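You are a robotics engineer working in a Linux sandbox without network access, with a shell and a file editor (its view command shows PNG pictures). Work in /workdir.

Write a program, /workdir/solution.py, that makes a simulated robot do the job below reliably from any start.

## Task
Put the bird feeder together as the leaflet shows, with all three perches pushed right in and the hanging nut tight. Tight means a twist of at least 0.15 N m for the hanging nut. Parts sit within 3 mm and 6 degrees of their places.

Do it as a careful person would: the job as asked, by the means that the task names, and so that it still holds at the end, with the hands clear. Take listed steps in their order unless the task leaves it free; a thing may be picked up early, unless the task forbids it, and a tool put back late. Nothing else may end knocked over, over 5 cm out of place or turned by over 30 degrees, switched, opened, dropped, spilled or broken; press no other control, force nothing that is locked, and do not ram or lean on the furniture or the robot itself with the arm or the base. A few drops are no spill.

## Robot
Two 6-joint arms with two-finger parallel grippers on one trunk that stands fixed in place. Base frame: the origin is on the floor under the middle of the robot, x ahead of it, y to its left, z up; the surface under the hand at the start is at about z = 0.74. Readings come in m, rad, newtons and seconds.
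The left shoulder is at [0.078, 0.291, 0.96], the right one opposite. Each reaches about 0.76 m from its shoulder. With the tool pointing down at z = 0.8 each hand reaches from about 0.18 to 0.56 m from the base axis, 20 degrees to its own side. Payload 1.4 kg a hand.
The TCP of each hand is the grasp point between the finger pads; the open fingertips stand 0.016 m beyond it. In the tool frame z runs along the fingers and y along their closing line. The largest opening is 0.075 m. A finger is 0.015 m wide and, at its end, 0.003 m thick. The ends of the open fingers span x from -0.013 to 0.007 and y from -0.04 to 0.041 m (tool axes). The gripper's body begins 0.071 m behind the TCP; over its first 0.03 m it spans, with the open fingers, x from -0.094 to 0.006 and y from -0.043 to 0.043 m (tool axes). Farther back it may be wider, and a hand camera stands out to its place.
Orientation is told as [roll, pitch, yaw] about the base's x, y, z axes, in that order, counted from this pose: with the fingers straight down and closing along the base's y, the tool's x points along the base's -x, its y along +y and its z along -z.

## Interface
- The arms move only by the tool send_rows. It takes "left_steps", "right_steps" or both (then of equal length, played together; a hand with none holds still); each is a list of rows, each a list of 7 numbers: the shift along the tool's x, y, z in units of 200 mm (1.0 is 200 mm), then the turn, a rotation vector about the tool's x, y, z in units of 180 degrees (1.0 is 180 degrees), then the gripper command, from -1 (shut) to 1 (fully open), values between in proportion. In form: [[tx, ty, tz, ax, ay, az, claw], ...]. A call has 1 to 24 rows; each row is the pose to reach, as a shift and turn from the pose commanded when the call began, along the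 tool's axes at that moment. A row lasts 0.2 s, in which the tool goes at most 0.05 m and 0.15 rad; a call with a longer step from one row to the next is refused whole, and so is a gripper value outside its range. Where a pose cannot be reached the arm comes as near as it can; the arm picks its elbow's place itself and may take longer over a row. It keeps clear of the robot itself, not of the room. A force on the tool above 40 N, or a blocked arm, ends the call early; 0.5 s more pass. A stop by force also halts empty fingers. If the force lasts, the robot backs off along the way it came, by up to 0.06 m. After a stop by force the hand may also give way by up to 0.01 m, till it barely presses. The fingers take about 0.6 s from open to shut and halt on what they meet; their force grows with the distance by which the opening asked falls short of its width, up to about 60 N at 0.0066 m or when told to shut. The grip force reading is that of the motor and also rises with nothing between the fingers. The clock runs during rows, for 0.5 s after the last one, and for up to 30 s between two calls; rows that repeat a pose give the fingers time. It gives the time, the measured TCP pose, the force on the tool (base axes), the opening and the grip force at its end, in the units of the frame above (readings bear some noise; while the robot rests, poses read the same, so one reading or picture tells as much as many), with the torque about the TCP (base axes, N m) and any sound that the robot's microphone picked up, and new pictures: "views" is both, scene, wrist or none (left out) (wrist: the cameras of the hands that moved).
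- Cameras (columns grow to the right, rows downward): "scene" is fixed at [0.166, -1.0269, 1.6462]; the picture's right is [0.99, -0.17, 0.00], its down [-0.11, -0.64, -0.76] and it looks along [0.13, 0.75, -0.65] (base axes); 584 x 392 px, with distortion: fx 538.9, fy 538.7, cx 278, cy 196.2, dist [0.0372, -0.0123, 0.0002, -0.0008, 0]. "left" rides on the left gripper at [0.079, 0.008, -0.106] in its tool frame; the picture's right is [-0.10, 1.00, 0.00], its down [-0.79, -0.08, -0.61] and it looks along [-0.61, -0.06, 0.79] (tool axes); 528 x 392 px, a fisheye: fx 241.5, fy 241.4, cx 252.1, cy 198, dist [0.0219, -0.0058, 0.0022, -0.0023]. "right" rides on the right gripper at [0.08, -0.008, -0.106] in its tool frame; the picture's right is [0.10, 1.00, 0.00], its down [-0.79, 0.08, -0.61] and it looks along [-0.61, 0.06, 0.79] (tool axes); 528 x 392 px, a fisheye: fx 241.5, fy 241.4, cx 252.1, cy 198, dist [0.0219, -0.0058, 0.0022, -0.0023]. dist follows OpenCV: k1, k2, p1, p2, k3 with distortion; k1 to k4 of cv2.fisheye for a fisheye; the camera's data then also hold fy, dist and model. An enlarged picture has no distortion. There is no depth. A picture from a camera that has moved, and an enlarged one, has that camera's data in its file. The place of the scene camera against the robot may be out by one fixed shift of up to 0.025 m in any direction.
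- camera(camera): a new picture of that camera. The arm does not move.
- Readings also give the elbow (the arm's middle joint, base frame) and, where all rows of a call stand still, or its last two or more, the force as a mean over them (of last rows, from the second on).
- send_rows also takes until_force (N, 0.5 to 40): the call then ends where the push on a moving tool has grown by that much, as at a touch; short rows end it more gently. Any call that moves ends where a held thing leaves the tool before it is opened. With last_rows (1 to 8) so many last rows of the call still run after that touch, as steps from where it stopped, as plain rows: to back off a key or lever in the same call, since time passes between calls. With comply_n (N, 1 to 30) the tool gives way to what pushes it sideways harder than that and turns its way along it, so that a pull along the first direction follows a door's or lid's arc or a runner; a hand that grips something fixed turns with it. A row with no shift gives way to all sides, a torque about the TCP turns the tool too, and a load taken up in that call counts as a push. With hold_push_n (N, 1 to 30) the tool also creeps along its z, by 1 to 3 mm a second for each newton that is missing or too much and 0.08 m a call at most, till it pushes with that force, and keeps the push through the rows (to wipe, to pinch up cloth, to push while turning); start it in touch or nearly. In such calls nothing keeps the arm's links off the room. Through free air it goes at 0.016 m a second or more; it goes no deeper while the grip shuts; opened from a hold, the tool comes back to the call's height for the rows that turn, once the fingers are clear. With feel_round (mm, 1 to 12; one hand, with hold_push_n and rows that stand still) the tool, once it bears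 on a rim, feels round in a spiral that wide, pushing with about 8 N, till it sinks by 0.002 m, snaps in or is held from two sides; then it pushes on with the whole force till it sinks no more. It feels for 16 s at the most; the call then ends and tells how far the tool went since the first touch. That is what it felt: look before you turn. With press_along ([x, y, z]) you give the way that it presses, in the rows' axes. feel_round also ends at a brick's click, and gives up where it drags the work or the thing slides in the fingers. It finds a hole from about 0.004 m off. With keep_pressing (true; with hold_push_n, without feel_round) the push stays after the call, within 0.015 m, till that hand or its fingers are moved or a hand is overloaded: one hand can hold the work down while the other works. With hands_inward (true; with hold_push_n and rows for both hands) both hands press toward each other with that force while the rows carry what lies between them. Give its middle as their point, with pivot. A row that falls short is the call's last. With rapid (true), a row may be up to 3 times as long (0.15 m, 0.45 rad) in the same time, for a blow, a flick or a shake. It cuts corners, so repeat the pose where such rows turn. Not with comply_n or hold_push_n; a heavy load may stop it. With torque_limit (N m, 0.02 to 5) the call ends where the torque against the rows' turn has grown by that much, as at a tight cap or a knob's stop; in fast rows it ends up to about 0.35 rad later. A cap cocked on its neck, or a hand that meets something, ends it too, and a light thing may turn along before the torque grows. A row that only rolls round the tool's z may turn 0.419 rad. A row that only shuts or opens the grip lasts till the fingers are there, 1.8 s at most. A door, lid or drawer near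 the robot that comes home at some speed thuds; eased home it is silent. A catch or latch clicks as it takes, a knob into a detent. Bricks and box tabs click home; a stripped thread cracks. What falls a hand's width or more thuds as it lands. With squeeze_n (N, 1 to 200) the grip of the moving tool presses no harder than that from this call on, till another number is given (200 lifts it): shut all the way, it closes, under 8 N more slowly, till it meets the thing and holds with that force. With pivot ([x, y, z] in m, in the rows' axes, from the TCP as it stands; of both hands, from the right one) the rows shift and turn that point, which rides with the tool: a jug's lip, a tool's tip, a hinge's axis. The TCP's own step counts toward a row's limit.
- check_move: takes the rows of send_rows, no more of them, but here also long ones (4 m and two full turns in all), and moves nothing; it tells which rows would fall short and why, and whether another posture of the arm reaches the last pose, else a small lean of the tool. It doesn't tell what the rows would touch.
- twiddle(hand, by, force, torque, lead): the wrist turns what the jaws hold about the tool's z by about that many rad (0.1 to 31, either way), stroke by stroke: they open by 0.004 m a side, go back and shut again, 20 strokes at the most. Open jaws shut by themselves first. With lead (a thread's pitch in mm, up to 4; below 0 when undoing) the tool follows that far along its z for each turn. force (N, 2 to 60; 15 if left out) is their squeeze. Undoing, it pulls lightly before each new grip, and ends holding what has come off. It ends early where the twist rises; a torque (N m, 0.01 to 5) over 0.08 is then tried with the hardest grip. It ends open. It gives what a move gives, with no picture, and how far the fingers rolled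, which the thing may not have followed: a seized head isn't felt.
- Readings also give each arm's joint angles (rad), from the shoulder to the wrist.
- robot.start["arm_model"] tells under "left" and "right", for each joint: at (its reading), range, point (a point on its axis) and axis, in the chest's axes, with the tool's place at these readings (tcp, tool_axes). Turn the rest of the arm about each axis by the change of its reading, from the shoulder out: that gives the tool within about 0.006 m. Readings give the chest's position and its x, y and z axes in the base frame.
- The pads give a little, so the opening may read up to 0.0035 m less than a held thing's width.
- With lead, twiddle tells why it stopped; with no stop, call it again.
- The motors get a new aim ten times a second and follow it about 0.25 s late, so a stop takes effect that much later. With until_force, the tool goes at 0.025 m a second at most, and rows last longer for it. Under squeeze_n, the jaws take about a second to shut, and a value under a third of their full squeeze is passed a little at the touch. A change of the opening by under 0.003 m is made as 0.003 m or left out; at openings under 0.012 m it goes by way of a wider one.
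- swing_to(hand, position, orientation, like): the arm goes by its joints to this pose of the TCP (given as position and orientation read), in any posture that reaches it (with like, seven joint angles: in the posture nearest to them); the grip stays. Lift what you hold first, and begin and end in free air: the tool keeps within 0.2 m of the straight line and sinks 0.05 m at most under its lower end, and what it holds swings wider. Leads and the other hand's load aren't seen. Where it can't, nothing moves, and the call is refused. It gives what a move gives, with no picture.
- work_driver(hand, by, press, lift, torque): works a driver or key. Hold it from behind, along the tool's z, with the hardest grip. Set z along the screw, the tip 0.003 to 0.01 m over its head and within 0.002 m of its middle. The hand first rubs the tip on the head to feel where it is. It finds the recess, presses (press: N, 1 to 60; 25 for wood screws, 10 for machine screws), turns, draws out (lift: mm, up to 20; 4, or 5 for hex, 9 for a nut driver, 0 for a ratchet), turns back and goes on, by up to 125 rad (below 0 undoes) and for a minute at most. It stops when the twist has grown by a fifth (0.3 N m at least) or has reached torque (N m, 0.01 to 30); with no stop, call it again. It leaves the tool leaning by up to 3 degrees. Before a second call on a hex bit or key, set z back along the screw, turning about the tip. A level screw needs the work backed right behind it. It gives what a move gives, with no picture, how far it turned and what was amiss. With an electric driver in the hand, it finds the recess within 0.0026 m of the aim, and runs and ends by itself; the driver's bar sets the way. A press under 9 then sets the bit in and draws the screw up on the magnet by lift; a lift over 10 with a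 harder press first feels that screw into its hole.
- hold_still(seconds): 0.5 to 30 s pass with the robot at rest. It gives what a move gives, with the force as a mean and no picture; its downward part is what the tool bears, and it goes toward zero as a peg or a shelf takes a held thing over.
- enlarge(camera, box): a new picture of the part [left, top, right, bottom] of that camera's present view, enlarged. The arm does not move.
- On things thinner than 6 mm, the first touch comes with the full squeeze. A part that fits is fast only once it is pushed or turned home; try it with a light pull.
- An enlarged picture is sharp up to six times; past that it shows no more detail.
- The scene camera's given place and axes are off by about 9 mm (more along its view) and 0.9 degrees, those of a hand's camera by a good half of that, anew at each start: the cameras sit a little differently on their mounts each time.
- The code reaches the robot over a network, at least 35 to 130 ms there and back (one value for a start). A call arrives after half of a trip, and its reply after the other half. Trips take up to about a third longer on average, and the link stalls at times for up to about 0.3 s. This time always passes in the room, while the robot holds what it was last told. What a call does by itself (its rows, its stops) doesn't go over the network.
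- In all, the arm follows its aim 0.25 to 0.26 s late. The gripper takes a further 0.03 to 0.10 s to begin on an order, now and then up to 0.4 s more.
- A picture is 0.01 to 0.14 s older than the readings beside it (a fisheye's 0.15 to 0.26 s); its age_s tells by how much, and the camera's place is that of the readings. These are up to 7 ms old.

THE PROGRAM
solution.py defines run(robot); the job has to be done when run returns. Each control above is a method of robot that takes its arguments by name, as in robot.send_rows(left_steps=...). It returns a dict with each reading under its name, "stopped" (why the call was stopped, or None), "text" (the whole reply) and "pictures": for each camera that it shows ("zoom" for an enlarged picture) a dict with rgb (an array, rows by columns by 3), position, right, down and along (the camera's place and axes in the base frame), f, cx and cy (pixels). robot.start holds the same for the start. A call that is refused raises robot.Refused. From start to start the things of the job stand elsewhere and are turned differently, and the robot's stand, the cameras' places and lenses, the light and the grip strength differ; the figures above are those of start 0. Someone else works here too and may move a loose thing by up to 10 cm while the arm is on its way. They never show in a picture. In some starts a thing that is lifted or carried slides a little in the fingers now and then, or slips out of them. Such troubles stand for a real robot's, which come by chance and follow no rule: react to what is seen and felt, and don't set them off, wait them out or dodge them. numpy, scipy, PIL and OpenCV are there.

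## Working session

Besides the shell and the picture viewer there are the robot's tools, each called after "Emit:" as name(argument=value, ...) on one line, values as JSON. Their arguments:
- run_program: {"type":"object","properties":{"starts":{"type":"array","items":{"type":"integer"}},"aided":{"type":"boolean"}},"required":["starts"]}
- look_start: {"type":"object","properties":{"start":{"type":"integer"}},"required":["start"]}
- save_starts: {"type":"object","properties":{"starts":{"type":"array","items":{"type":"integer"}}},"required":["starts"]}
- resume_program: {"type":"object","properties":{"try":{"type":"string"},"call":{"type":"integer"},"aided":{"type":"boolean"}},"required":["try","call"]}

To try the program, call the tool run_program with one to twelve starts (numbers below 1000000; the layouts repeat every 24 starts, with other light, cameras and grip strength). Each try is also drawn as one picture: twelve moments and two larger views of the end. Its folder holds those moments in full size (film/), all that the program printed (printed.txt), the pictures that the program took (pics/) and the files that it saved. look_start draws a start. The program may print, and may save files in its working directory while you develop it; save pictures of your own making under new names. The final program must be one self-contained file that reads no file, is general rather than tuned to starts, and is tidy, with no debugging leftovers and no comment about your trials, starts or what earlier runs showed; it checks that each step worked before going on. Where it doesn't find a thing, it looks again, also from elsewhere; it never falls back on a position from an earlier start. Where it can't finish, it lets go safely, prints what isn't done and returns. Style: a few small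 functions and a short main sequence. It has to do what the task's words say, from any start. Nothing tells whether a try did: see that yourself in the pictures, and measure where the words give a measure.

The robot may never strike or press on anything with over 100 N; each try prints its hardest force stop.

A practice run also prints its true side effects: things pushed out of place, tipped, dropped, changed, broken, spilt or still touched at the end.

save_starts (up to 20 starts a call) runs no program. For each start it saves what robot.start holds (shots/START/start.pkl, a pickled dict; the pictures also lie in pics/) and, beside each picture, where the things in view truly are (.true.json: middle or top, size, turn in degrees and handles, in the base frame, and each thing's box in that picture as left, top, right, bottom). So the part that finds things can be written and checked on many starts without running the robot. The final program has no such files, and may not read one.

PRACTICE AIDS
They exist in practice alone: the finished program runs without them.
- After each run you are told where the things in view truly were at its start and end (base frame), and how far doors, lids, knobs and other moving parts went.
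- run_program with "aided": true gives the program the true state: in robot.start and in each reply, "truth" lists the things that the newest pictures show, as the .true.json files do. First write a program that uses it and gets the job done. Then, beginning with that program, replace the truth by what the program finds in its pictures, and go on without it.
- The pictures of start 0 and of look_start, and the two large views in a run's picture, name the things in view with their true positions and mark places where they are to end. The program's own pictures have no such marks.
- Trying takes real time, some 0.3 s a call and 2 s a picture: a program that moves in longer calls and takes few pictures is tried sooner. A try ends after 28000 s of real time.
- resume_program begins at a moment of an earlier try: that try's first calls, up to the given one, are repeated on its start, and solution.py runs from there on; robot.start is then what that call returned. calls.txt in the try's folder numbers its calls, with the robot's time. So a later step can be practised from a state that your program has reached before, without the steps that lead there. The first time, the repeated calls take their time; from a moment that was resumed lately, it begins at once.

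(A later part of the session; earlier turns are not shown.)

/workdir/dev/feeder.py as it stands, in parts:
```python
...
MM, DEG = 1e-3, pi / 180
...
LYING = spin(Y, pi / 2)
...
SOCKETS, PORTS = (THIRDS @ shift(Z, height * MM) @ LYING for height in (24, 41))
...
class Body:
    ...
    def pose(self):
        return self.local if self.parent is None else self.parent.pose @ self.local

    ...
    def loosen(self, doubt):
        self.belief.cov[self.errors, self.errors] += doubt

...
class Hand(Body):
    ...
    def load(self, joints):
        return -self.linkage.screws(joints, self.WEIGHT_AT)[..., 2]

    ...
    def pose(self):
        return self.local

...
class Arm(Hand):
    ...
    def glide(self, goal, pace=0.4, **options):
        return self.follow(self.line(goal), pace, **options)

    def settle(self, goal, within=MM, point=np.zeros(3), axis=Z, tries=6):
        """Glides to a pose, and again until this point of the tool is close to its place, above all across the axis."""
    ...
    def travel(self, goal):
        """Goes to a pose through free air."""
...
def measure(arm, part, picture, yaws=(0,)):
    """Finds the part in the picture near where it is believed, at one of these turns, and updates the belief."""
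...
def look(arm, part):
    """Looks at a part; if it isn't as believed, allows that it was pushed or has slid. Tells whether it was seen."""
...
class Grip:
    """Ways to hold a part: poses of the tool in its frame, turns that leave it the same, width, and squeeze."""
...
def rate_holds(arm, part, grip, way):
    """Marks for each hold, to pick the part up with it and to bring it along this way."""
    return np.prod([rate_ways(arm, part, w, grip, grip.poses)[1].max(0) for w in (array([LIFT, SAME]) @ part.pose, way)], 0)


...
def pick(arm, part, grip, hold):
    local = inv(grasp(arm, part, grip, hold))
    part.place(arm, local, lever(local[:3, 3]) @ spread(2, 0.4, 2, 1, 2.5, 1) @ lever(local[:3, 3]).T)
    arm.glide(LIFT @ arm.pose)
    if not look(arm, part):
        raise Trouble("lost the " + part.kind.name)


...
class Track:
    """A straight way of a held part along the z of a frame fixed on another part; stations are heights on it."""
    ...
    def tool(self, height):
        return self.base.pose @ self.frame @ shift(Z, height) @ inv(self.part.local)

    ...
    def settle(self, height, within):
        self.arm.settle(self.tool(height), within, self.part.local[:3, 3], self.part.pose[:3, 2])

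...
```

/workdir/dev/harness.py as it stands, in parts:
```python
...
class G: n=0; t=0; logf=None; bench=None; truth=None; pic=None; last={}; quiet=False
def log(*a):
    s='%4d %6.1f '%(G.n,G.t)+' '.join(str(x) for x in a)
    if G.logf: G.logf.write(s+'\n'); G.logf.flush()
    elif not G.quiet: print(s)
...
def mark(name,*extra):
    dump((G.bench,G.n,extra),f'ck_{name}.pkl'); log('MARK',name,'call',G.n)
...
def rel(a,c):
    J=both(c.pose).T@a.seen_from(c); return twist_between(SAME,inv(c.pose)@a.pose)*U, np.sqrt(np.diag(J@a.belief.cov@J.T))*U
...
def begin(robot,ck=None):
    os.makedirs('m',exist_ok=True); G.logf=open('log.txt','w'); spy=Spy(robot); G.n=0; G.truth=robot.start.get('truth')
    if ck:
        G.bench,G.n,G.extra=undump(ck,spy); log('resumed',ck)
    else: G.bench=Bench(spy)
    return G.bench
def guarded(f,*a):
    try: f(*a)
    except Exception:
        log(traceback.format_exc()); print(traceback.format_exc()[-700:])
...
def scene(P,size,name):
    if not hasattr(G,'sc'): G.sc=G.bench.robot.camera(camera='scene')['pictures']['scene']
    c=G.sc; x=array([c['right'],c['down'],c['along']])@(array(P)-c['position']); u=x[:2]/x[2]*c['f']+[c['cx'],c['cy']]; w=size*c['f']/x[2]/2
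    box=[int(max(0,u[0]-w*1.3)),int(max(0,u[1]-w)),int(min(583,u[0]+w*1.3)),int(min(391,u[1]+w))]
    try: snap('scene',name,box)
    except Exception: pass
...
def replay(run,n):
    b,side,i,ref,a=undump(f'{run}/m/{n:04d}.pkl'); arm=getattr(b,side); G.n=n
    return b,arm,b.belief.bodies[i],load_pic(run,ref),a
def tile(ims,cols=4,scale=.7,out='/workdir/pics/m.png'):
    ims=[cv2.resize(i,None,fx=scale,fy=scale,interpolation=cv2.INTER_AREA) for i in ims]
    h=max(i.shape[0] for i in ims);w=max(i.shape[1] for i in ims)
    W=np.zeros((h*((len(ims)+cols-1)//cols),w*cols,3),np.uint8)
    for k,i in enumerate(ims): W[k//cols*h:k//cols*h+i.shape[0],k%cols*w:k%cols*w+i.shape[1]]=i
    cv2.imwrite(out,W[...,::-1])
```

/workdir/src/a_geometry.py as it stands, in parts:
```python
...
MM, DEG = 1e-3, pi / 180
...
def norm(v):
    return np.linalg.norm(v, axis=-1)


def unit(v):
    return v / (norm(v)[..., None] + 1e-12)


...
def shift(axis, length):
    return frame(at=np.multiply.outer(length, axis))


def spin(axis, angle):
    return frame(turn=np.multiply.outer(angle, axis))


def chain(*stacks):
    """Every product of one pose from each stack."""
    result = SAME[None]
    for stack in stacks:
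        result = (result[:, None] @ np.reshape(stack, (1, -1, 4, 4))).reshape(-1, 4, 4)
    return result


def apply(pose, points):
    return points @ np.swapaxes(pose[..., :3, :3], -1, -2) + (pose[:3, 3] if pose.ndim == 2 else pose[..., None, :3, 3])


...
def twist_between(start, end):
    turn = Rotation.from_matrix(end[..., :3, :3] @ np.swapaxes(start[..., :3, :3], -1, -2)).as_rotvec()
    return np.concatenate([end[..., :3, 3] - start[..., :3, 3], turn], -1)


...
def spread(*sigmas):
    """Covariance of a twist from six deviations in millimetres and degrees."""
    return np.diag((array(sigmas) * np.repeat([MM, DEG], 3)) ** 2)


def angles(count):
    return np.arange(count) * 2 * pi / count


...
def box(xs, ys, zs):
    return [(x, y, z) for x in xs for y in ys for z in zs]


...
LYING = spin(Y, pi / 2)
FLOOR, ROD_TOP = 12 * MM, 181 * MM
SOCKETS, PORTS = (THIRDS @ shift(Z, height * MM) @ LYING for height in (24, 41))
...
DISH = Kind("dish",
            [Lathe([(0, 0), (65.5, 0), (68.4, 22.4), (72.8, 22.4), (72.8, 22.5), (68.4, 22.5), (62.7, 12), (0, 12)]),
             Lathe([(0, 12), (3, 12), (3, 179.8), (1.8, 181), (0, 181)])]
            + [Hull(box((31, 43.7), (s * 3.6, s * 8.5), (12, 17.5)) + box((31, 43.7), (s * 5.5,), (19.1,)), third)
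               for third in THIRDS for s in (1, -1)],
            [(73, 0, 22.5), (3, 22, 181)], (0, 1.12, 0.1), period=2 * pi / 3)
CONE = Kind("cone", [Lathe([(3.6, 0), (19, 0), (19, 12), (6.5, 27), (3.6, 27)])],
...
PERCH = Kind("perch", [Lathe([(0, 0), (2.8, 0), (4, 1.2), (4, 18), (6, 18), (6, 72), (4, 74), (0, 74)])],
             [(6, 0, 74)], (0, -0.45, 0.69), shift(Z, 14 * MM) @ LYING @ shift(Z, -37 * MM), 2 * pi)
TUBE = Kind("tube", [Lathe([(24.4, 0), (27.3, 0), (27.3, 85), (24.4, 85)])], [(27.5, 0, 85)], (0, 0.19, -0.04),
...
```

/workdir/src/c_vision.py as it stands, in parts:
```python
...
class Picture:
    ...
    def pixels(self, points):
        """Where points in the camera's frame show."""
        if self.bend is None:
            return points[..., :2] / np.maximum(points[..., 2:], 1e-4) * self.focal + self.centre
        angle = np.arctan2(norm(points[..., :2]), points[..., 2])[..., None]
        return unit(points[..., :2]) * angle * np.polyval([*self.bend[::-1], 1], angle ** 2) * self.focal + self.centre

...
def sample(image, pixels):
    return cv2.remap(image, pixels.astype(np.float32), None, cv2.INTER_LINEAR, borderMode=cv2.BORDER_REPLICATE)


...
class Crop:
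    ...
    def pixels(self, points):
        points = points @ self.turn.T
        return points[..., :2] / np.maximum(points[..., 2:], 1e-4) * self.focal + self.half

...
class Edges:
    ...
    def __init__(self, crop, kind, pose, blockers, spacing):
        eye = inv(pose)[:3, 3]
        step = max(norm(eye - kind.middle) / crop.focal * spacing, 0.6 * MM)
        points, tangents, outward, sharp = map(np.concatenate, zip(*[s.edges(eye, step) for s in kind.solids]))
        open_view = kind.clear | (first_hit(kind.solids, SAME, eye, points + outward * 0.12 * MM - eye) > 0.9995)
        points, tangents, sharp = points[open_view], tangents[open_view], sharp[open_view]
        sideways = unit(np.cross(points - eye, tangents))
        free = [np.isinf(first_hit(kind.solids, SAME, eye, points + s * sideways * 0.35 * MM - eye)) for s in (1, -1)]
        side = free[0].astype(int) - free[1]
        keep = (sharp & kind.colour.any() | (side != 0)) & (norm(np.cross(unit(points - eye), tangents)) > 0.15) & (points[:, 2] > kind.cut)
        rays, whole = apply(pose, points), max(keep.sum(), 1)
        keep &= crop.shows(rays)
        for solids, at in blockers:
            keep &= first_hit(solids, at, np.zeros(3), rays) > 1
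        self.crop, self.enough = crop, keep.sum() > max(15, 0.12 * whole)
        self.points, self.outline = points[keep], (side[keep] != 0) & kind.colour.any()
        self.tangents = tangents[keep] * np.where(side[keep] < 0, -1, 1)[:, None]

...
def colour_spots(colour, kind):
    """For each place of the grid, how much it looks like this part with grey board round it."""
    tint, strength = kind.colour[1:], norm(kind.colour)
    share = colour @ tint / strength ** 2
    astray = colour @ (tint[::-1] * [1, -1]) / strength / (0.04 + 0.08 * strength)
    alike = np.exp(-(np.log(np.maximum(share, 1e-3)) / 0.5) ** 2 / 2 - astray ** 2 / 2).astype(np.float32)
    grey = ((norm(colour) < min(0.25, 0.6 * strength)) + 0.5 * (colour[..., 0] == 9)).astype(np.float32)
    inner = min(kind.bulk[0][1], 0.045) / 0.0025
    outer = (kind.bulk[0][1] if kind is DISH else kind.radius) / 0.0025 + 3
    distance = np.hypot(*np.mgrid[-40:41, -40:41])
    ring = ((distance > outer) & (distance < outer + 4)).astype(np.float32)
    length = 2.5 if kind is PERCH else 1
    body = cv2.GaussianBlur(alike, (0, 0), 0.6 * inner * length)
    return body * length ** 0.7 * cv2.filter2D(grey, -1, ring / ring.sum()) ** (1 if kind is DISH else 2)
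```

```bash
cd /workdir; cat src/e_look.py; cat dev/harness.py; cat solution.py; cat build.py ov.py last.sh; ls runs | tail -5
```

```text
# ---------------------------------------------------------------- finding the parts

AGREE = 0.55


def margin(arm, part):
    """How far from its believed place a part may show to this camera."""
    jacobian = part.seen_from(arm.camera)[:3]
    return 0.006 + 2.5 * np.sqrt(np.linalg.eigvalsh(jacobian @ arm.belief.cov @ jacobian.T).max())


def photograph(arm, part=None):
    """A picture from the hand's camera, enlarged on where the part may be; None if that is out of view."""
    if part is None:
        data = arm.bench.robot.camera(camera=arm.side)["pictures"][arm.side]
    else:
        points = apply(inv(arm.camera.pose) @ part.pose, part.kind.skin)
        usable = arm.lens.shows(points) & (unit(points)[:, 2] > 0.55)
        if usable.mean() < 0.4:
            return None
        pixels = arm.lens.pixels(points[usable])
        border = (margin(arm, part) / norm(points[usable]) * arm.lens.focal[0])[:, None]
        low, high = (pixels - border).min(0), (pixels + border).max(0)
        half = np.clip((high - low).max() / 2, 44, 150)
        middle = np.clip((low + high) / 2, half, arm.lens.size - half - 1)
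        corners = np.r_[middle - half, middle + half].astype(int).tolist()
        data = arm.bench.robot.enlarge(camera=arm.side, box=corners)["pictures"]["zoom"]
    picture = Picture(data)
    arm.read(picture.read_pose @ inv(arm.mount))
    return picture


def blockers(arm, part=None):
    """The solids that may hide the part from this camera, with their poses in the camera's frame."""
    found = [solid for hand in arm.bench.arms if part is not hand.tips for solid in hand.solids()]
    found.append(([Hull(box(*arm.bench.PLATFORM.T / MM))], SAME))
    eye = arm.camera.pose[:3, 3]
    for other in arm.bench.parts:
        if other.known and other is not (part.parent if part is arm.bench.rod else part) and not other.kind.clear:
            if part is None or norm(np.cross(other.middle - eye, unit(part.middle - eye))) < (
                    other.kind.radius + 1.5 * part.kind.radius):
                found.append((other.kind.solids, other.pose))
    return [(solids, inv(arm.camera.pose) @ pose) for solids, pose in found]


def measure(arm, part, picture, yaws=(0,)):
    """Finds the part in the picture near where it is believed, at one of these turns, and updates the belief."""
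    camera, kind, hiding = arm.camera.pose, part.kind, blockers(arm, part)
    crop = Crop(picture, kind, inv(camera) @ part.pose, margin(arm, part))

    def expected():
        rows, sight = both(camera).T @ part.seen_from(arm.camera), apply(inv(camera), part.middle)
        to_origin = lever((inv(camera) @ part.pose)[:3, 3] - sight)
        noise = to_origin @ np.diag(np.repeat([0.12 * MM, 0.15 * MM / kind.radius], 3) ** 2) @ to_origin.T
        noise[:3, :3] += np.outer(sight, sight) * 0.004 ** 2
        return rows, rows @ arm.belief.cov @ rows.T + noise

    if len(yaws) > 1:
        turns = frame(part.middle, np.multiply.outer(yaws, Z)) @ frame(-part.middle) @ part.pose
        part.local = turns[scan(crop, kind, inv(camera) @ turns, expected()[1], hiding)[0]]
    prior, (jacobian, doubt) = inv(camera) @ part.pose, expected()
    _, pose, left_open = scan(crop, kind, prior[None], doubt, hiding)
    pose, information, agreement = fit(crop, kind, sift(crop, kind, pose, left_open, hiding), prior, doubt, hiding)
    twist = twist_between(prior, pose)
    seen = agreement > AGREE and twist @ solve(doubt, twist) < 40
    if seen:
        arm.belief.update(jacobian, doubt, twist, information)
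    return seen


def look(arm, part):
    """Looks at a part; if it isn't as believed, allows that it was pushed or has slid. Tells whether it was seen."""
    picture = photograph(arm, part)
    if picture is None:
        return False
    if measure(arm, part, picture):
        return True
    if part not in arm.bench.parts:
        return False
    before = arm.belief.cov.copy()
    part.loosen(spread(6, 6, 0, 0, 0, 8 if part.kind.period else 0) if part.parent is None else spread(4, 4, 4, 6, 6, 6))
    if measure(arm, part, photograph(arm, part) or picture):
        return True
    arm.belief.cov = before
    return False


def search(arm, wanted, picture):
    """Looks over the board from where the hand is for those of these parts whose place isn't known."""
    bench = arm.bench
    for part in wanted:
        if part.known:
            continue
        kind = part.kind
        height = 0.015 if kind is DISH else apply(kind.rest, kind.middle)[2]
        spots = colour_spots(from_above(picture, arm.camera.pose, height, blockers(arm)), kind)
        places = np.dstack([GRID, np.full(spots.shape, BOARD + 0.015)])
        spots[bench.distance(places, room=False) < 0.006] = 0
        spots[(abs(GRID - bench.board.mean(0)) > np.ptp(bench.board, axis=0) / 2 + 0.03).any(-1)] = 0
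        for _ in range(2):
            if spots.max() < 0.12:
                break
            place = GRID.reshape(-1, 2)[spots.argmax()]
            spots[norm(GRID - place) < max(0.03, 0.7 * kind.radius)] = 0
            part.rest(*place, 0, 4 + 0.12 * kind.radius / MM)
            aim_along(arm, part)
            close = photograph(arm, part)
            part.known = bool(close) and measure(arm, part, close, np.arange(0, kind.period + 1e-3, 10 * DEG))
            if part.known:
                break


def aim_along(arm, part):
    """Notes that a part's place was read off this camera's picture, so that it shares the camera's errors."""
    change = np.eye(len(arm.belief.cov))
    carried = (lever(part.pose[:3, 3] - arm.camera.pose[:3, 3]) @ arm.camera.jacobian())[:3]
    sight = part.pose[:3, 3] - arm.camera.pose[:3, 3]
    change[part.errors][:2] += (carried - np.outer(sight / sight[2], carried[2]))[:2]
    arm.belief.cov = change @ arm.belief.cov @ change.T


def hand_poses(at, yaws, tilts, rolls=0.0):
    """Poses of the tool at a point; with a positive tilt the camera rises over that point."""
    return chain(frame(at), spin(Z, yaws), FINGERS_DOWN, spin(Y, tilts), spin(X, rolls))


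def lookouts(arm):
    side = 1 if arm.side == "left" else -1
    return [hand_poses((x, side * y, z), side * yaw, tilt)[0] for x, y, z, yaw, tilt in (
        (0.38, 0.22, 1.04, -0.4, -0.35), (0.3, 0.33, 1.0, 0, -0.05), (0.45, 0.33, 1.0, 0, -0.3),
        (0.3, 0.12, 1.0, -0.5, -0.05))]


def park(arm):
    home = lookouts(arm)[1]
    if norm(twist_between(arm.pose, home)[:3]) > 0.04:
        arm.travel(home)


def viewpoints(arm, point, distance):
    """Free poses from which the camera sees a point beside the fingers, their joint angles, and the ways to the camera."""
    aimed = frame(-arm.mount[:3, 3] - distance * unit(array([-0.25, 0, 1])))
    poses = hand_poses(point, angles(18), np.arange(-1.3, 0.61, 0.16), np.arange(-0.9, 1, 0.3)) @ aimed
    joints, eyes = arm.joints_for(poses), (poses @ arm.mount)[:, :3, 3]
    usable = np.flatnonzero((arm.leeway(joints) > 0.1) & (eyes[:, 0] > Bench.PLATFORM[1, 0] - 0.4 * (eyes[:, 2] - 0.9)))
    usable = usable[arm.clearance(joints[usable]) > 0.025]
    return poses[usable], joints[usable], unit(eyes[usable] - point)


def calibrate(arm):
    """Looks at the dish from postures far apart, which shows the errors of the arm's joints and camera."""
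    dish, visited = arm.bench.dish, [arm.joints]
    for distance in (0.33, 0.33, 0.3, 0.3, 0.27, 0.27):
        poses, joints, sides = viewpoints(arm, dish.pose[:3, 3], distance)
        if len(poses):
            novelty = cdist(joints, visited).min(1) - 0.25 * norm(joints - arm.joints) - 9 * (sides[:, 2] < 0.6)
            arm.travel(poses[novelty.argmax()])
            visited.append(arm.joints)
            look(arm, dish)


def outline_board(bench, greys):
    """Puts the board where these maps from above are grey, with other colours round it."""
    size = (BOARD_SIZE / 0.0025).astype(int)
    kernel = np.pad(np.ones(size), 12, constant_values=-2)
    score = cv2.filter2D(np.sign(np.sum(greys, 0)).astype(np.float32), -1, kernel, borderType=cv2.BORDER_CONSTANT)
    bench.board = GRID.reshape(-1, 2)[score.argmax()] + np.outer((-0.5, 0.5), BOARD_SIZE)


def sweep(bench, wanted):
    """Searches for these parts from one lookout after another."""
    for arm, pose in [(arm, pose) for arm in bench.arms for pose in lookouts(arm)]:
        if not all(part.known for part in wanted):
            park(arm.other)
            arm.travel(pose)
            search(arm, wanted, photograph(arm))
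    for part in wanted:
        if not part.known:
            raise Trouble("cannot find the " + part.kind.name)


def survey(bench):
    """Learns the errors of both arms, and finds the board and all parts."""
    for arm in bench.arms:
        for pose in lookouts(arm)[1::-1]:
            arm.travel(pose)
            if look(arm, arm.tips):
                break
        arm.grip(0)
    sweep(bench, [bench.dish])
    greys = []
    for arm in bench.arms:
        park(arm.other)
        calibrate(arm)
        for pose in lookouts(arm)[:2]:
            arm.travel(pose)
            colour = from_above(photograph(arm), arm.camera.pose, 0, blockers(arm))
            greys.append(np.where(norm(colour) < 0.25, 1.5, -1.0 * (colour[..., 0] < 9)))
    outline_board(bench, greys)
    bench.floor = BOARD
    sweep(bench, bench.parts)
"dev only: logs, checkpoints"
import sys,os,pickle,io,time,traceback,glob,json
import numpy as np, cv2
import feeder as F
from feeder import *
np.set_printoptions(precision=2,suppress=True,linewidth=220)
KINDS={k.name:k for k in (DISH,CONE,COLLAR,PERCH,TUBE,ROOF,NUT,ROD,TIPS)}
class G: n=0; t=0; logf=None; bench=None; truth=None; pic=None; last={}; quiet=False
def log(*a):
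    s='%4d %6.1f '%(G.n,G.t)+' '.join(str(x) for x in a)
    if G.logf: G.logf.write(s+'\n'); G.logf.flush()
    elif not G.quiet: print(s)
F.log=log
class Spy:
    def __init__(s,robot): s._r=robot; s.start=robot.start; s.Refused=robot.Refused
    def __getattr__(s,name):
        f=getattr(s._r,name)
        def call(**k):
            try: r=f(**k)
            except s._r.Refused as e:
                log('REFUSED',name,str(e)[:300]); raise
            G.n+=1; G.t=r.get('time',G.t); G.reply=r
            if r.get('truth'): G.truth=r['truth']
            if r.get('pictures'): G.pic={k:v for k,v in list(r['pictures'].values())[0].items() if k!='rgb'}
            txt=r.get('text','')
            extra=[l for l in txt.split('\n') if l and not l.startswith(('time','left_','right_','chest','truth')) and 'joints allow' not in l] if name not in('enlarge','camera') else []
            if r.get('stopped') or (extra and G.verbose): log('  reply',name,r.get('stopped'),extra)
            return r
        return call
G.verbose=True
class Pk(pickle.Pickler):
    def persistent_id(s,o):
        if isinstance(o,F.Kind): return o.name
        if isinstance(o,Spy) or o is getattr(G.bench,'robot',0): return 'robot'
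        if isinstance(o,np.ndarray) and o.ndim==3 and o.size>1e5: return 'none'
class Up(pickle.Unpickler):
    def persistent_load(s,k): return s.robot if k=='robot' else None if k=='none' else KINDS[k]
def dump(o,f):
    with open(f,'wb') as h: Pk(h).dump(o)
def undump(f,robot=None):
    u=Up(open(f,'rb')); u.robot=robot; return u.load()
def mark(name,*extra):
    dump((G.bench,G.n,extra),f'ck_{name}.pkl'); log('MARK',name,'call',G.n)
def overlay(pic,kind,pose,hiding,pose0=None):
    im=np.clip(pic.rgb,0,255).astype(np.uint8); k=528/len(im); im=cv2.resize(im,(528,528),interpolation=cv2.INTER_CUBIC)
    for P,cols in ((pose0,((0,255,255),)*2),(pose,((255,0,0),(0,0,255)))):
        if P is None: continue
        e=Edges(pic,kind,P,hiding,(7 if P is pose else 14)/k)
        if len(e.points)==0: continue
        for u,o in zip(e.project(P)[0],e.outline): cv2.circle(im,tuple(np.round(((u+.5)*k-.5)*16).astype(int).tolist()),18,cols[0] if o else cols[1],-1,cv2.LINE_AA,4)
    return im
_fit,_measure=F.fit,F.measure
def fit_(picture,kind,pose,prior,doubt,blockers):
    r=_fit(picture,kind,pose,prior,doubt,blockers); G.last=dict(crop=picture,pose=r[0],info=r[1],agree=r[2],prior=prior,doubt=doubt,hiding=blockers,size=picture.size); return r
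def measure_(arm,part,picture,*a,**k):
    if G.logf: dump((arm.bench,arm.side,arm.belief.bodies.index(part),G.pic,a),f'm/{G.n:04d}.pkl')
    t=time.time(); ok=_measure(arm,part,picture,*a,**k); L=G.last
    tw=twist_between(L['prior'],L['pose']); w=both(arm.camera.pose)@tw*np.repeat([1e3,1/DEG],3)
    G.line='%s %s %s agree %.2f chi %.1f size %d'%(arm.side[0].upper(),part.kind.name,'ok' if ok else 'NO',L['agree'],tw@solve(L['doubt'],tw),L['size'])
    log('see',G.line,w.round(1),'%.1fs'%(time.time()-t))
    G.im=overlay(L['crop'],part.kind,L['pose'],L['hiding'],L['prior'])
    cv2.putText(G.im,'%d %s'%(G.n,G.line),(3,18),0,.55,(255,255,0),2)
    if G.logf: cv2.imwrite(f'm/{G.n:04d}.jpg',G.im[...,::-1])
    return ok
F.fit,F.measure=fit_,measure_
U=np.repeat([1e3,1/DEG],3)
def rel(a,c):
    J=both(c.pose).T@a.seen_from(c); return twist_between(SAME,inv(c.pose)@a.pose)*U, np.sqrt(np.diag(J@a.belief.cov@J.T))*U
def report(b):
    for a in b.arms:
        sd=np.sqrt(np.diag(b.belief.cov))
        log(a.side,'base',a.values[:3]*1e3,'off',a.values[3:9]/DEG,'sd',sd[a.errors][3:9]/DEG,'sag',a.values[9:15]/DEG,'cam',twist_between(a.mount,a.camera.local)*np.repeat([1e3,1/DEG],3),'sd',sd[a.camera.errors]*np.repeat([1e3,1/DEG],3))
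    for p in b.parts: log(p.kind.name,p.known,(p.middle*1e3).round(1),'z axis',p.pose[:3,2],'yaw %.1f'%(np.arctan2(p.pose[1,0],p.pose[0,0])/DEG))
    log('board',b.board.round(3).tolist())
def begin(robot,ck=None):
    os.makedirs('m',exist_ok=True); G.logf=open('log.txt','w'); spy=Spy(robot); G.n=0; G.truth=robot.start.get('truth')
    if ck:
        G.bench,G.n,G.extra=undump(ck,spy); log('resumed',ck)
    else: G.bench=Bench(spy)
    return G.bench
def guarded(f,*a):
    try: f(*a)
    except Exception:
        log(traceback.format_exc()); print(traceback.format_exc()[-700:])
def snap(cam,name,box=None):
    r=G.bench.robot.enlarge(camera=cam,box=box) if box else G.bench.robot.camera(camera=cam)
    cv2.imwrite(name+'.jpg',list(r['pictures'].values())[0]['rgb'][...,::-1])
def scene(P,size,name):
    if not hasattr(G,'sc'): G.sc=G.bench.robot.camera(camera='scene')['pictures']['scene']
    c=G.sc; x=array([c['right'],c['down'],c['along']])@(array(P)-c['position']); u=x[:2]/x[2]*c['f']+[c['cx'],c['cy']]; w=size*c['f']/x[2]/2
    box=[int(max(0,u[0]-w*1.3)),int(max(0,u[1]-w)),int(min(583,u[0]+w*1.3)),int(min(391,u[1]+w))]
    try: snap('scene',name,box)
    except Exception: pass
def load_pic(run,ref):
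    for f in sorted(glob.glob(run+'/pics/*.json')):
        d=json.load(open(f))
        if 'f' in d and all(np.allclose(d[k],ref[k]) for k in ('f','cx','cy','position','age_s')): break
    else: raise KeyError
    d['rgb']=cv2.imread(f[:-4]+'png')[...,::-1].copy(); return Picture(d)
def replay(run,n):
    b,side,i,ref,a=undump(f'{run}/m/{n:04d}.pkl'); arm=getattr(b,side); G.n=n
    return b,arm,b.belief.bodies[i],load_pic(run,ref),a
def tile(ims,cols=4,scale=.7,out='/workdir/pics/m.png'):
    ims=[cv2.resize(i,None,fx=scale,fy=scale,interpolation=cv2.INTER_AREA) for i in ims]
    h=max(i.shape[0] for i in ims);w=max(i.shape[1] for i in ims)
    W=np.zeros((h*((len(ims)+cols-1)//cols),w*cols,3),np.uint8)
    for k,i in enumerate(ims): W[k//cols*h:k//cols*h+i.shape[0],k%cols*w:k%cols*w+i.shape[1]]=i
    cv2.imwrite(out,W[...,::-1])
import sys; sys.path.insert(0,'/workdir/dev')
from harness import *
def go(b):
    arm,part=b.left,b.cone
    g=Grip(tip_grips(9.5,(12,16,20)),ROUND,38,35)
    let_go(arm,part,g,b.dish); part.place(b.dish,shift(Z,FLOOR),spread(1,1,3,1,1,1)); look(arm,part); look(arm,b.dish); log(*rel(part,b.dish)); mark('cone_done')
    part=b.collar; part.known=False; sweep(b,[part])
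    g=Grip(tip_grips(46,(12,16,20),angles(18)[:6]),THIRDS,56,40)
    m=rate_holds(arm,part,g,b.dish.pose@shift(Z,array([.189,.1,.012]))); log('marks',m)
    pick(arm,part,g,g.poses[m.argmax()]); log('gap',arm.gap); mark('collar_held')
    t=Track(arm,part,g,b.dish,SAME,[.189,.1,.012])
    arm.travel(t.tool(.195)); look(arm,part); look(arm,b.dish); look(arm,b.rod)
    arm.glide(t.tool(.05)); look(arm,part); look(arm,b.dish); log(*rel(part,b.dish)); mark('collar_over')
    t.settle(.029,.8*MM); log(*rel(part,b.dish)); log('sunk',t.sink(FLOOR)); look(arm,part); look(arm,b.dish); log(*rel(part,b.dish)); mark('collar_in')
    let_go(arm,part,g,b.dish); look(arm,part); look(arm,b.dish); log(*rel(part,b.dish)); park(arm); mark('collar_done')
    arm=b.right; watch(arm,b.perches[0].middle,Y,.17); look(arm,b.perches[0]); arm.travel(hand_poses(b.perches[0].middle+[0,0,.05],0,0)[0]); look(arm,b.perches[0])
def run(robot):
    b=begin(robot,'/workdir/runs/021_start9/ck_cone60.pkl'); guarded(go,b)
import sys,glob
src=''.join(open(f).read() for f in sorted(glob.glob('/workdir/src/[a-y]_*.py')))
open('/workdir/dev/feeder.py','w').write(src)
if 'final' in sys.argv: open('/workdir/solution.py','w').write(src)
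import sys,glob; sys.path.insert(0,'/workdir/dev')
from harness import tile,cv2
run=glob.glob('/workdir/runs/'+sys.argv[1])[0]; cols,scale=int(sys.argv[2]),float(sys.argv[3]); ims=[]
for a in sys.argv[4:]:
    f=f'{run}/m/{int(a):04d}.jpg' if a.isdigit() else (glob.glob(f'{run}/{a}')+glob.glob(f'{run}/{a}.jpg')+glob.glob(f'{run}/pics/{a}.png'))[0]
    im=cv2.imread(f)[...,::-1].copy()
    if not a.isdigit(): cv2.putText(im,a,(3,18),0,.55,(255,255,0),2)
    ims.append(im)
tile(ims,cols,scale)
#!/bin/bash
d=$(ls -d /workdir/runs/* | tail -1); echo $d; tail -n ${1:-200} $d/log.txt | cut -c1-${2:-200}
018_start9
019_start9
020_start9
021_start9
022_start9
```

```bash
cd /workdir; ls pics | head -50; ls runs/022_start9 | head -40; ./last.sh 30 220; cat shots/9/pics/000_scene.true.json | python3 -c "
import json,sys
d=json.load(sys.stdin)
for t in (d if isinstance(d,list) else d.get('things',d)): print(json.dumps(t)[:260])"
```

```text
m.png
m1.png
m2.png
scenes.png
calls.txt
ck_collar_done.pkl
ck_collar_held.pkl
ck_collar_in.pkl
ck_collar_over.pkl
ck_cone_done.pkl
film
film.png
log.txt
m
pics
printed.txt
solution.py
/workdir/runs/022_start9
  96  163.4 see L collar ok agree 0.85 chi 8.4 size 150 [10.1 -5.4 -3.1  0.3  0.3  3.3] 1.4s
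  96  163.4 marks [0.08 0.   0.   0.35 0.42 0.4  0.4  0.48 0.33 0.21 0.22 0.22 0.   0.   0.   0.   0.   0.  ]
  99  169.9 see L collar ok agree 0.86 chi 12.9 size 200 [-2.2 -1.3 -2.7  0.2  0.7  0.2] 0.7s
 101  172.4 see L collar ok agree 0.86 chi 16.7 size 200 [ 0.  -1.5 -1.6  0.1  0.4 -0.2] 0.7s
 107  181.1 see L collar ok agree 0.83 chi 0.4 size 200 [ 0.4  0.4 -1.2  0.3 -0.1 -0.1] 0.5s
 107  181.1 gap 0.0555
 107  181.1 MARK collar_held call 107
 111  194.7 see L collar ok agree 0.77 chi 0.9 size 200 [-0.1 -0.1  0.2 -0.1  0.1  0.1] 0.7s
 112  194.7 see L dish ok agree 0.96 chi 3.8 size 200 [ 1.1 -1.8  2.3 -0.3 -0.1 -0. ] 0.4s
 113  194.7 see L rod NO agree 0.00 chi 0.0 size 135 [ 0.  0. -0. -0.  0.  0.] 0.1s
 115  200.3 see L collar ok agree 0.82 chi 1.2 size 199 [ 0.1 -0.   0.1 -0.1 -0.1 -0.2] 0.5s
 116  200.3 see L dish ok agree 0.93 chi 3.0 size 200 [ 1.1 -0.5  1.4 -0.1 -0.1  0. ] 0.4s
 116  200.3 [   0.44    0.17   50.98   -0.49   -0.13 -120.34] [0.24 0.2  0.53 0.14 0.15 0.22]
 116  200.3 MARK collar_over call 116
 122  208.2 [  -0.7    -1.99   29.34   -0.42   -0.4  -119.8 ] [0.58 0.73 0.65 0.19 0.18 0.24]
 123  209.2 sink 23.336323310693803 [-3.1   3.35 -3.72] [-0.2  0.  -0.7]
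 124  210.8 sink 17.336323310693803 [-0.17  0.44 -1.13] [-0.7 -0.1 -0.3]
 125  211.9 sink 10.0 [-0.62  0.18 -1.85] [-2.3  0.5  3.1]
 125  211.9 sunk True
 126  211.9 see L collar ok agree 0.78 chi 1.3 size 200 [ 0.  -0.1  0.2 -0.1 -0.1  0. ] 0.7s
 127  211.9 see L dish ok agree 0.97 chi 4.2 size 200 [-0.4 -1.1  0.6 -0.1  0.1 -0.1] 0.5s
 127  211.9 [   0.86    0.01   11.18    0.36   -0.13 -120.  ] [0.24 0.22 0.45 0.13 0.14 0.21]
 127  211.9 MARK collar_in call 127
 130  216.7 see L collar ok agree 0.78 chi 4.5 size 200 [-0.6 -0.9  0.8 -0.1 -0.  -0.2] 0.7s
 131  216.7 see L dish ok agree 0.95 chi 1.6 size 200 [0.1 0.1 0.7 0.  0.1 0. ] 0.4s
 131  216.7 [   0.85   -0.03   11.2     0.38   -0.22 -120.04] [0.19 0.17 0.41 0.11 0.13 0.19]
 133  225.8 MARK collar_done call 133
 135  230.3 see R perch ok agree 0.85 chi 3.8 size 149 [ 4.4  2.3  0.5 -0.2  0.3 -1.7] 0.2s
 137  235.2 see R perch NO agree 0.22 chi 5.7 size 200 [-1.7  3.5  0.3  0.2  0.3 -0.1] 0.2s
 138  235.2 see R perch NO agree 0.26 chi 0.8 size 159 [-2.8  4.7 -0.1  0.   0.1  0.4] 0.2s
{"name": "feeder dish", "centre": [0.296, 0.043, 0.84], "size": [0.146, 0.146, 0.182], "yaw": 131.0, "tilt": 0, "foot_top_z": [0.749, 0.931], "box": [270, 127, 354, 241]}
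{"name": "seed cone", "centre": [0.241, 0.199, 0.762], "size": [0.038, 0.036, 0.027], "yaw": -175.0, "tilt": 0, "foot_top_z": [0.749, 0.776], "box": [286, 269, 311, 294]}
{"name": "port collar", "centre": [0.27, 0.307, 0.778], "size": [0.091, 0.079, 0.059], "yaw": 85.0, "tilt": 0, "foot_top_z": [0.749, 0.808], "box": [218, 288, 283, 356]}
{"name": "perch", "centre": [0.308, -0.151, 0.763], "size": [0.012, 0.012, 0.074], "yaw": -90.0, "tilt": 90, "foot_top_z": [0.757, 0.769], "box": [332, 149, 367, 164]}
{"name": "perch", "centre": [0.309, -0.211, 0.763], "size": [0.012, 0.012, 0.074], "yaw": -90.0, "tilt": 90, "foot_top_z": [0.757, 0.769], "box": [343, 136, 370, 148]}
{"name": "perch", "centre": [0.309, -0.271, 0.763], "size": [0.012, 0.012, 0.074], "yaw": -90.0, "tilt": 90, "foot_top_z": [0.757, 0.769], "box": [354, 123, 370, 132]}
{"name": "seed tube", "centre": [0.372, 0.2, 0.791], "size": [0.055, 0.055, 0.085], "yaw": -163.0, "tilt": 0, "foot_top_z": [0.749, 0.834], "box": [206, 204, 244, 267]}
{"name": "feeder roof", "centre": [0.461, -0.164, 0.765], "size": [0.11, 0.11, 0.033], "yaw": -109.0, "tilt": 0, "foot_top_z": [0.749, 0.782], "box": [260, 122, 311, 152]}
{"name": "hanging nut", "centre": [0.42, -0.306, 0.758], "size": [0.031, 0.026, 0.043], "yaw": -112.0, "tilt": 110, "foot_top_z": [0.738, 0.778], "box": [321, 102, 338, 118]}
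{"name": "bird feeder parts board", "centre": [0.376, 0.019, 0.751], "size": [0.84, 0.34, 0.022], "yaw": -90.0, "tilt": 0, "foot_top_z": [0.74, 0.761], "box": [32, 90, 371, 403]}
{"name": "bird feeder leaflet", "centre": [0.71, 0.114, 0.873], "size": [0.42, 0.193, 0.265], "yaw": -103.0, "tilt": 0, "foot_top_z": [0.74, 1.005], "box": [-31, 4, 219, 248]}
```

View /workdir/start0/pics/000_scene.png

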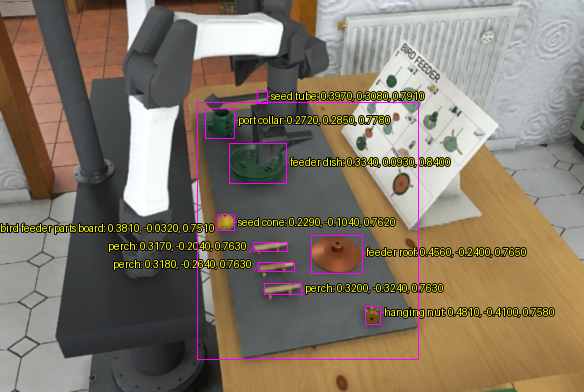

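```bash
cd /workdir; python3 - <<'E'
import sys,json,glob; sys.path.insert(0,'dev')
from harness import *
for s in range(24):
    T={}
    for f in glob.glob(f'shots/{s}/pics/*.true.json'):
        d=json.load(open(f)); d=d if isinstance(d,list) else d.get('things',d)
        for t in d: T.setdefault(t['name'],[]); (t['centre'] not in T[t['name']]) and T[t['name']].append(t['centre'])
    g=lambda n:' '.join('%.2f,%.2f'%tuple(c[:2]) for c in T.get(n,[]))
    print(s,'B',g('bird feeder parts board'),'D',g('feeder dish'),'cone',g('seed cone'),'col',g('port collar'),'tube',g('seed tube'),'roof',g('feeder roof'),'nut',g('hanging nut'),'P',g('perch')[:10])
tile([cv2.imread(f'shots/{s}/pics/000_scene.png')[...,::-1] for s in (7,13,14,19,23,16)],3,.75)
E
```

```text
0 B 0.38,-0.03 D 0.33,0.09 cone 0.23,-0.10 col 0.27,0.28 tube 0.40,0.31 roof 0.46,-0.24 nut 0.48,-0.41 P 0.32,-0.20
1 B 0.39,0.05 D 0.45,0.04 cone 0.52,0.26 col 0.41,0.22 tube 0.41,0.42 roof 0.24,0.03 nut 0.45,-0.23 P 0.32,-0.12
2 B 0.43,0.00 D 0.35,0.06 cone 0.55,0.14 col 0.55,0.23 tube 0.30,0.22 roof 0.55,-0.15 nut 0.41,-0.33 P 0.37,-0.17
3 B 0.48,0.06 D 0.39,-0.00 cone 0.36,0.27 col 0.45,0.47 tube 0.51,0.33 roof 0.57,-0.10 nut 0.58,-0.30 P 0.41,-0.11
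4 B 0.39,0.01 D 0.38,-0.03 cone 0.45,0.11 col 0.46,0.26 tube 0.23,0.12 roof 0.51,-0.18 nut 0.39,-0.30 P 0.32,-0.17
5 B 0.39,0.01 D 0.43,0.02 cone 0.54,0.24 col 0.33,0.39 tube 0.27,0.28 roof 0.44,-0.20 nut 0.40,-0.32 P 0.32,-0.15
6 B 0.44,-0.03 D 0.34,-0.09 cone 0.29,0.03 col 0.44,0.38 tube 0.50,0.25 roof 0.55,-0.19 nut 0.45,-0.33 P 0.37,-0.20
7 B  D 0.47,-0.05 cone 0.43,0.07 col 0.39,0.17 tube 0.56,0.14 roof 0.63,-0.03 nut 0.57,-0.40 P 0.47,-0.25
8 B 0.39,-0.00 D 0.41,-0.00 cone 0.36,0.17 col 0.29,0.28 tube 0.47,0.31 roof 0.24,0.01 nut 0.53,-0.38 P 0.32,-0.17
9 B 0.38,0.02 D 0.30,0.04 cone 0.24,0.20 col 0.27,0.31 tube 0.37,0.20 roof 0.46,-0.16 nut 0.42,-0.31 P 0.31,-0.15
10 B 0.40,-0.04 D 0.30,-0.02 cone 0.31,0.27 col 0.48,0.25 tube 0.47,0.08 roof 0.47,-0.20 nut 0.44,-0.44 P 0.33,-0.21
11 B 0.39,0.10 D 0.41,0.10 cone 0.21,0.18 col 0.51,0.28 tube 0.34,0.46 roof 0.25,0.02 nut 0.46,-0.24 P 0.32,-0.07
12 B 0.39,-0.04 D 0.39,0.00 cone 0.21,-0.15 col 0.47,0.15 tube 0.23,0.01 roof 0.49,-0.26 nut 0.53,-0.42 P 0.32,-0.21
13 B  D 0.48,-0.05 cone 0.36,0.02 col 0.51,0.14 tube 0.52,0.34 roof 0.65,-0.38 nut 0.51,-0.46 P 0.42,-0.22
14 B 0.49,0.06 D 0.51,0.08 cone 0.37,0.01 col 0.48,0.43 tube 0.30,0.11 roof 0.52,-0.36 nut 0.53,-0.25 P 0.42,-0.12
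15 B 0.33,0.02 D 0.31,0.05 cone 0.35,0.20 col 0.26,0.40 tube 0.38,0.41 roof 0.38,-0.23 nut 0.42,-0.37 P 0.26,-0.15
16 B 0.33,0.08 D 0.25,0.07 cone 0.24,0.32 col 0.45,0.22 tube 0.38,0.42 roof 0.45,-0.11 nut 0.29,-0.25 P 0.26,-0.09
17 B 0.34,0.01 D 0.35,-0.01 cone 0.23,0.24 col 0.38,0.19 tube 0.31,0.36 roof 0.44,-0.20 nut 0.37,-0.32 P 0.27,-0.17
18 B 0.44,0.01 D 0.46,0.01 cone 0.57,0.12 col 0.55,0.28 tube 0.44,0.35 roof 0.29,-0.01 nut 0.45,-0.38 P 0.37,-0.16
19 B 0.44,0.01 D 0.48,0.03 cone 0.31,-0.05 col 0.35,0.30 tube 0.34,0.07 roof 0.61,-0.30 nut 0.45,-0.36 P 0.37,-0.17
20 B 0.34,0.06 D 0.26,0.06 cone 0.44,0.09 col 0.37,0.42 tube 0.26,0.31 roof 0.40,-0.14 nut 0.37,-0.34 P 0.27,-0.12
21 B 0.44,0.05 D 0.41,0.04 cone 0.38,0.28 col 0.43,0.39 tube 0.28,0.28 roof 0.62,-0.27 nut 0.52,-0.33 P 0.38,-0.12
22 B 0.39,-0.10 D 0.34,-0.06 cone 0.21,0.01 col 0.50,0.06 tube 0.47,0.18 roof 0.46,-0.32 nut 0.38,-0.42 P 0.32,-0.27
23 B 0.49,-0.04 D 0.50,-0.07 cone 0.39,0.23 col 0.53,0.14 tube 0.36,0.11 roof 0.59,-0.29 nut 0.59,-0.42 P 0.42,-0.21
```

View /workdir/pics/m.png

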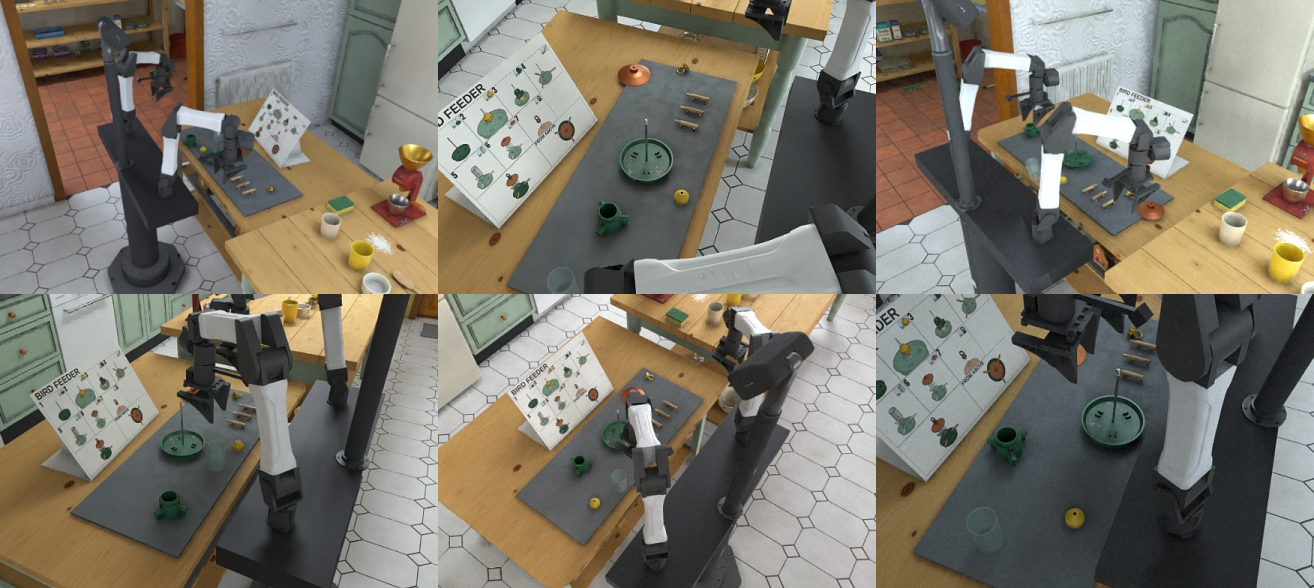

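```bash
cd /workdir; python3 - <<'E'
import sys; sys.path.insert(0,'dev'); from ed import *
sub('src/a_geometry.py','FLOOR, ROD_TOP = 12 * MM, 181 * MM','FLOOR, ROD_TOP = 13.5 * MM, 182 * MM',
'(68.4, 22.4), (72.8, 22.4), (72.8, 22.5), (68.4, 22.5), (62.7, 12), (0, 12)]','(68.4, 24.2), (72.8, 24.2), (72.8, 24.3), (68.4, 24.3), (62.7, 13.5), (0, 13.5)]',
'[(0, 12), (3, 12), (3, 179.8), (1.8, 181), (0, 181)]','[(0, 13.5), (3, 13.5), (3, 180.8), (1.8, 182), (0, 182)]',
'(12, 17.5)) + box((31, 43.7), (s * 5.5,), (19.1,))','(13.5, 19.2)) + box((31, 43.7), (s * 5.5,), (20.8,))',
'[(73, 0, 22.5), (3, 22, 181)]','[(73, 0, 24.3), (3, 24, 182)]',
'(0, -0.45, 0.69)','(0.8, -0.45, 0.69)')
sub('src/c_vision.py','kind.colour[1:], norm(kind.colour)','kind.colour[1:], norm(kind.colour[1:])',
"""        keep = (sharp & kind.colour.any() | (side != 0)) & (norm(np.cross(unit(points - eye), tangents)) > 0.15) & (points[:, 2] > kind.cut)
""","""        keep = (sharp & kind.colour.any() | (side != 0)) & (points[:, 2] > kind.cut)
        keep &= norm(np.cross(unit(points - eye), tangents)) > 0.15
""")
E
python3 build.py; python3 - <<'E'
import sys; sys.path.insert(0,'dev')
from harness import *
ims=[]
for n in (135,137):
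    b,arm,part,pic,a=replay('runs/022_start9',n); F.measure(arm,part,pic,*a); ims.append(G.im); print(part.middle*1e3)
    c=G.last['crop']; P=G.last['pose']
    px=c.pixels(apply(P,array([[0,0,z*MM] for z in range(25,70,4)]+[[.008,s*.018,z*MM] for z in range(30,55,6) for s in (1,-1)])))
    f=sample(c.features,px[None])[0]; print(f[:12].mean(0)-f[12:].mean(0))
    if n==135:
        im=cv2.resize(np.clip(c.rgb,0,255).astype(np.uint8),None,fx=3,fy=3,interpolation=cv2.INTER_CUBIC)
        up=inv(part.pose)[:3,:3]@Z; side=np.cross(up,Z); side*=np.sign(side@inv(P)[:3,3])
        for z in range(10,75,5):
            for h in (-14,-2):
                u=c.pixels(apply(P,Z*z*MM+up*h*MM+side*.011)); cv2.circle(im,tuple(((u+.5)*3-.5).astype(int).tolist()),2,(255,0,0) if z%10 else (0,0,255),-1)
        h=len(im); ims.append(im[h//2-264:h//2+264,max(0,h//2-500):h//2+500])
tile(ims[1:],3,.5,'pics/m1.png'); tile([ims[1]],1,1)
E
```

```text
 135    0.0 see R perch ok agree 0.84 chi 4.1 size 149 [ 4.4  2.6  0.3 -1.   0.3 -1.7] 0.3s
[ 309.94 -271.4   763.46]
[ 0.52 -0.19  0.33]
 137    0.0 see R perch ok agree 0.93 chi 7.9 size 200 [-3.5  0.5 -1.3  1.2  0.6  1.6] 0.3s
[ 308.04 -272.28  762.77]
[ 0.48 -0.07  0.28]
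```

View /workdir/pics/m.png

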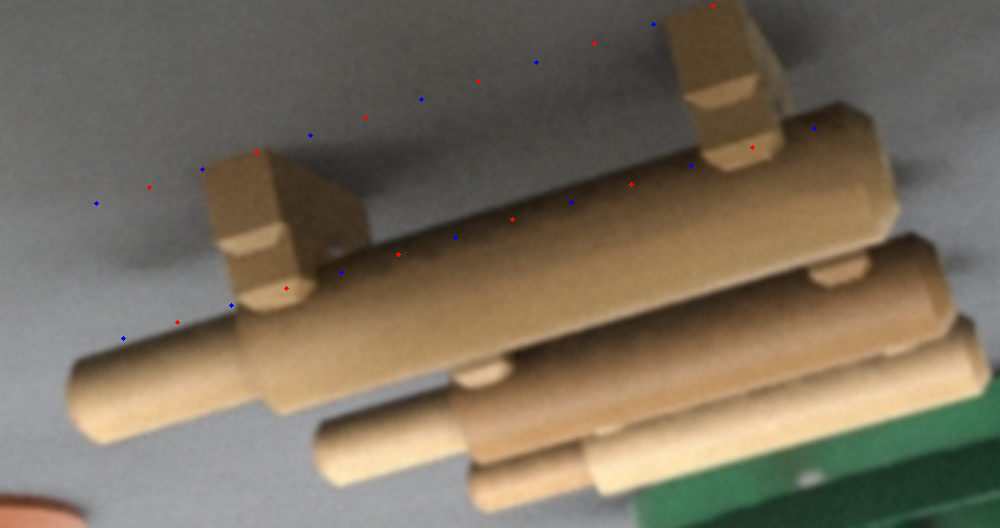

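```bash
cd /workdir; cat > solution.py <<'E'
import sys; sys.path.insert(0,'/workdir/dev')
from harness import *
def go(b):
    arm=b.right
    b.cradles=[(p.pose@shift(X,.009),.011,z*MM,(z+6)*MM) for p in b.perches for z in (20,60.5)]
    part=min(b.perches,key=lambda p:-p.pose[1,3])
    g=Grip(chain(shift(Z,.049),LYING,spin(Z,pi),spin(Y,array([-25,-15,-5,0,5,12])*DEG),shift(Z,-.011)),spin(Z,angles(36)),12,60); g.gap=.026
    seats=b.collar.pose@SOCKETS
    for s in seats: log('marks',rate_holds(arm,part,g,s@shift(Z,array([.06,.03]))))
    m=np.max([rate_holds(arm,part,g,s@shift(Z,array([.06,.03]))) for s in seats],0)
    pick(arm,part,g,g.poses[m.argmax()]); log('gap',arm.gap); mark('perch_held')
    g.gap=.019
    t=Track(arm,part,g,b.collar,SOCKETS,[.06,.03])
    arm.travel(t.tool(.065)); look(arm,part); look(arm,b.dish); look(arm,b.collar); log(*rel(part,b.collar))
    t.settle(.053,.8*MM); look(arm,part); look(arm,b.collar); log(twist_between(t.frame,inv(b.collar.pose)@part.pose)*U); mark('perch_before',t)
    scene(b.collar.middle,.2,'s0')
    t.settle(.052,.8*MM)
    for h in (.046,.04,.034,.028):
        arm.glide(t.tool(h),.25); log('h',h,t.height,arm.force,(arm.aim-arm.joints)*1e3)
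        b.dish.loosen(spread(2,2,0,0,0,2)); look(arm,part); look(arm,b.collar); log(t.height,b.dish.pose[:3,3]*1e3,twist_between(t.frame,inv(b.collar.pose)@part.pose)*U)
    scene(b.collar.middle,.2,'s1')
def run(robot):
    b=begin(robot,'/workdir/runs/022_start9/ck_collar_done.pkl'); guarded(go,b)
E
```

```text
(no output)
```

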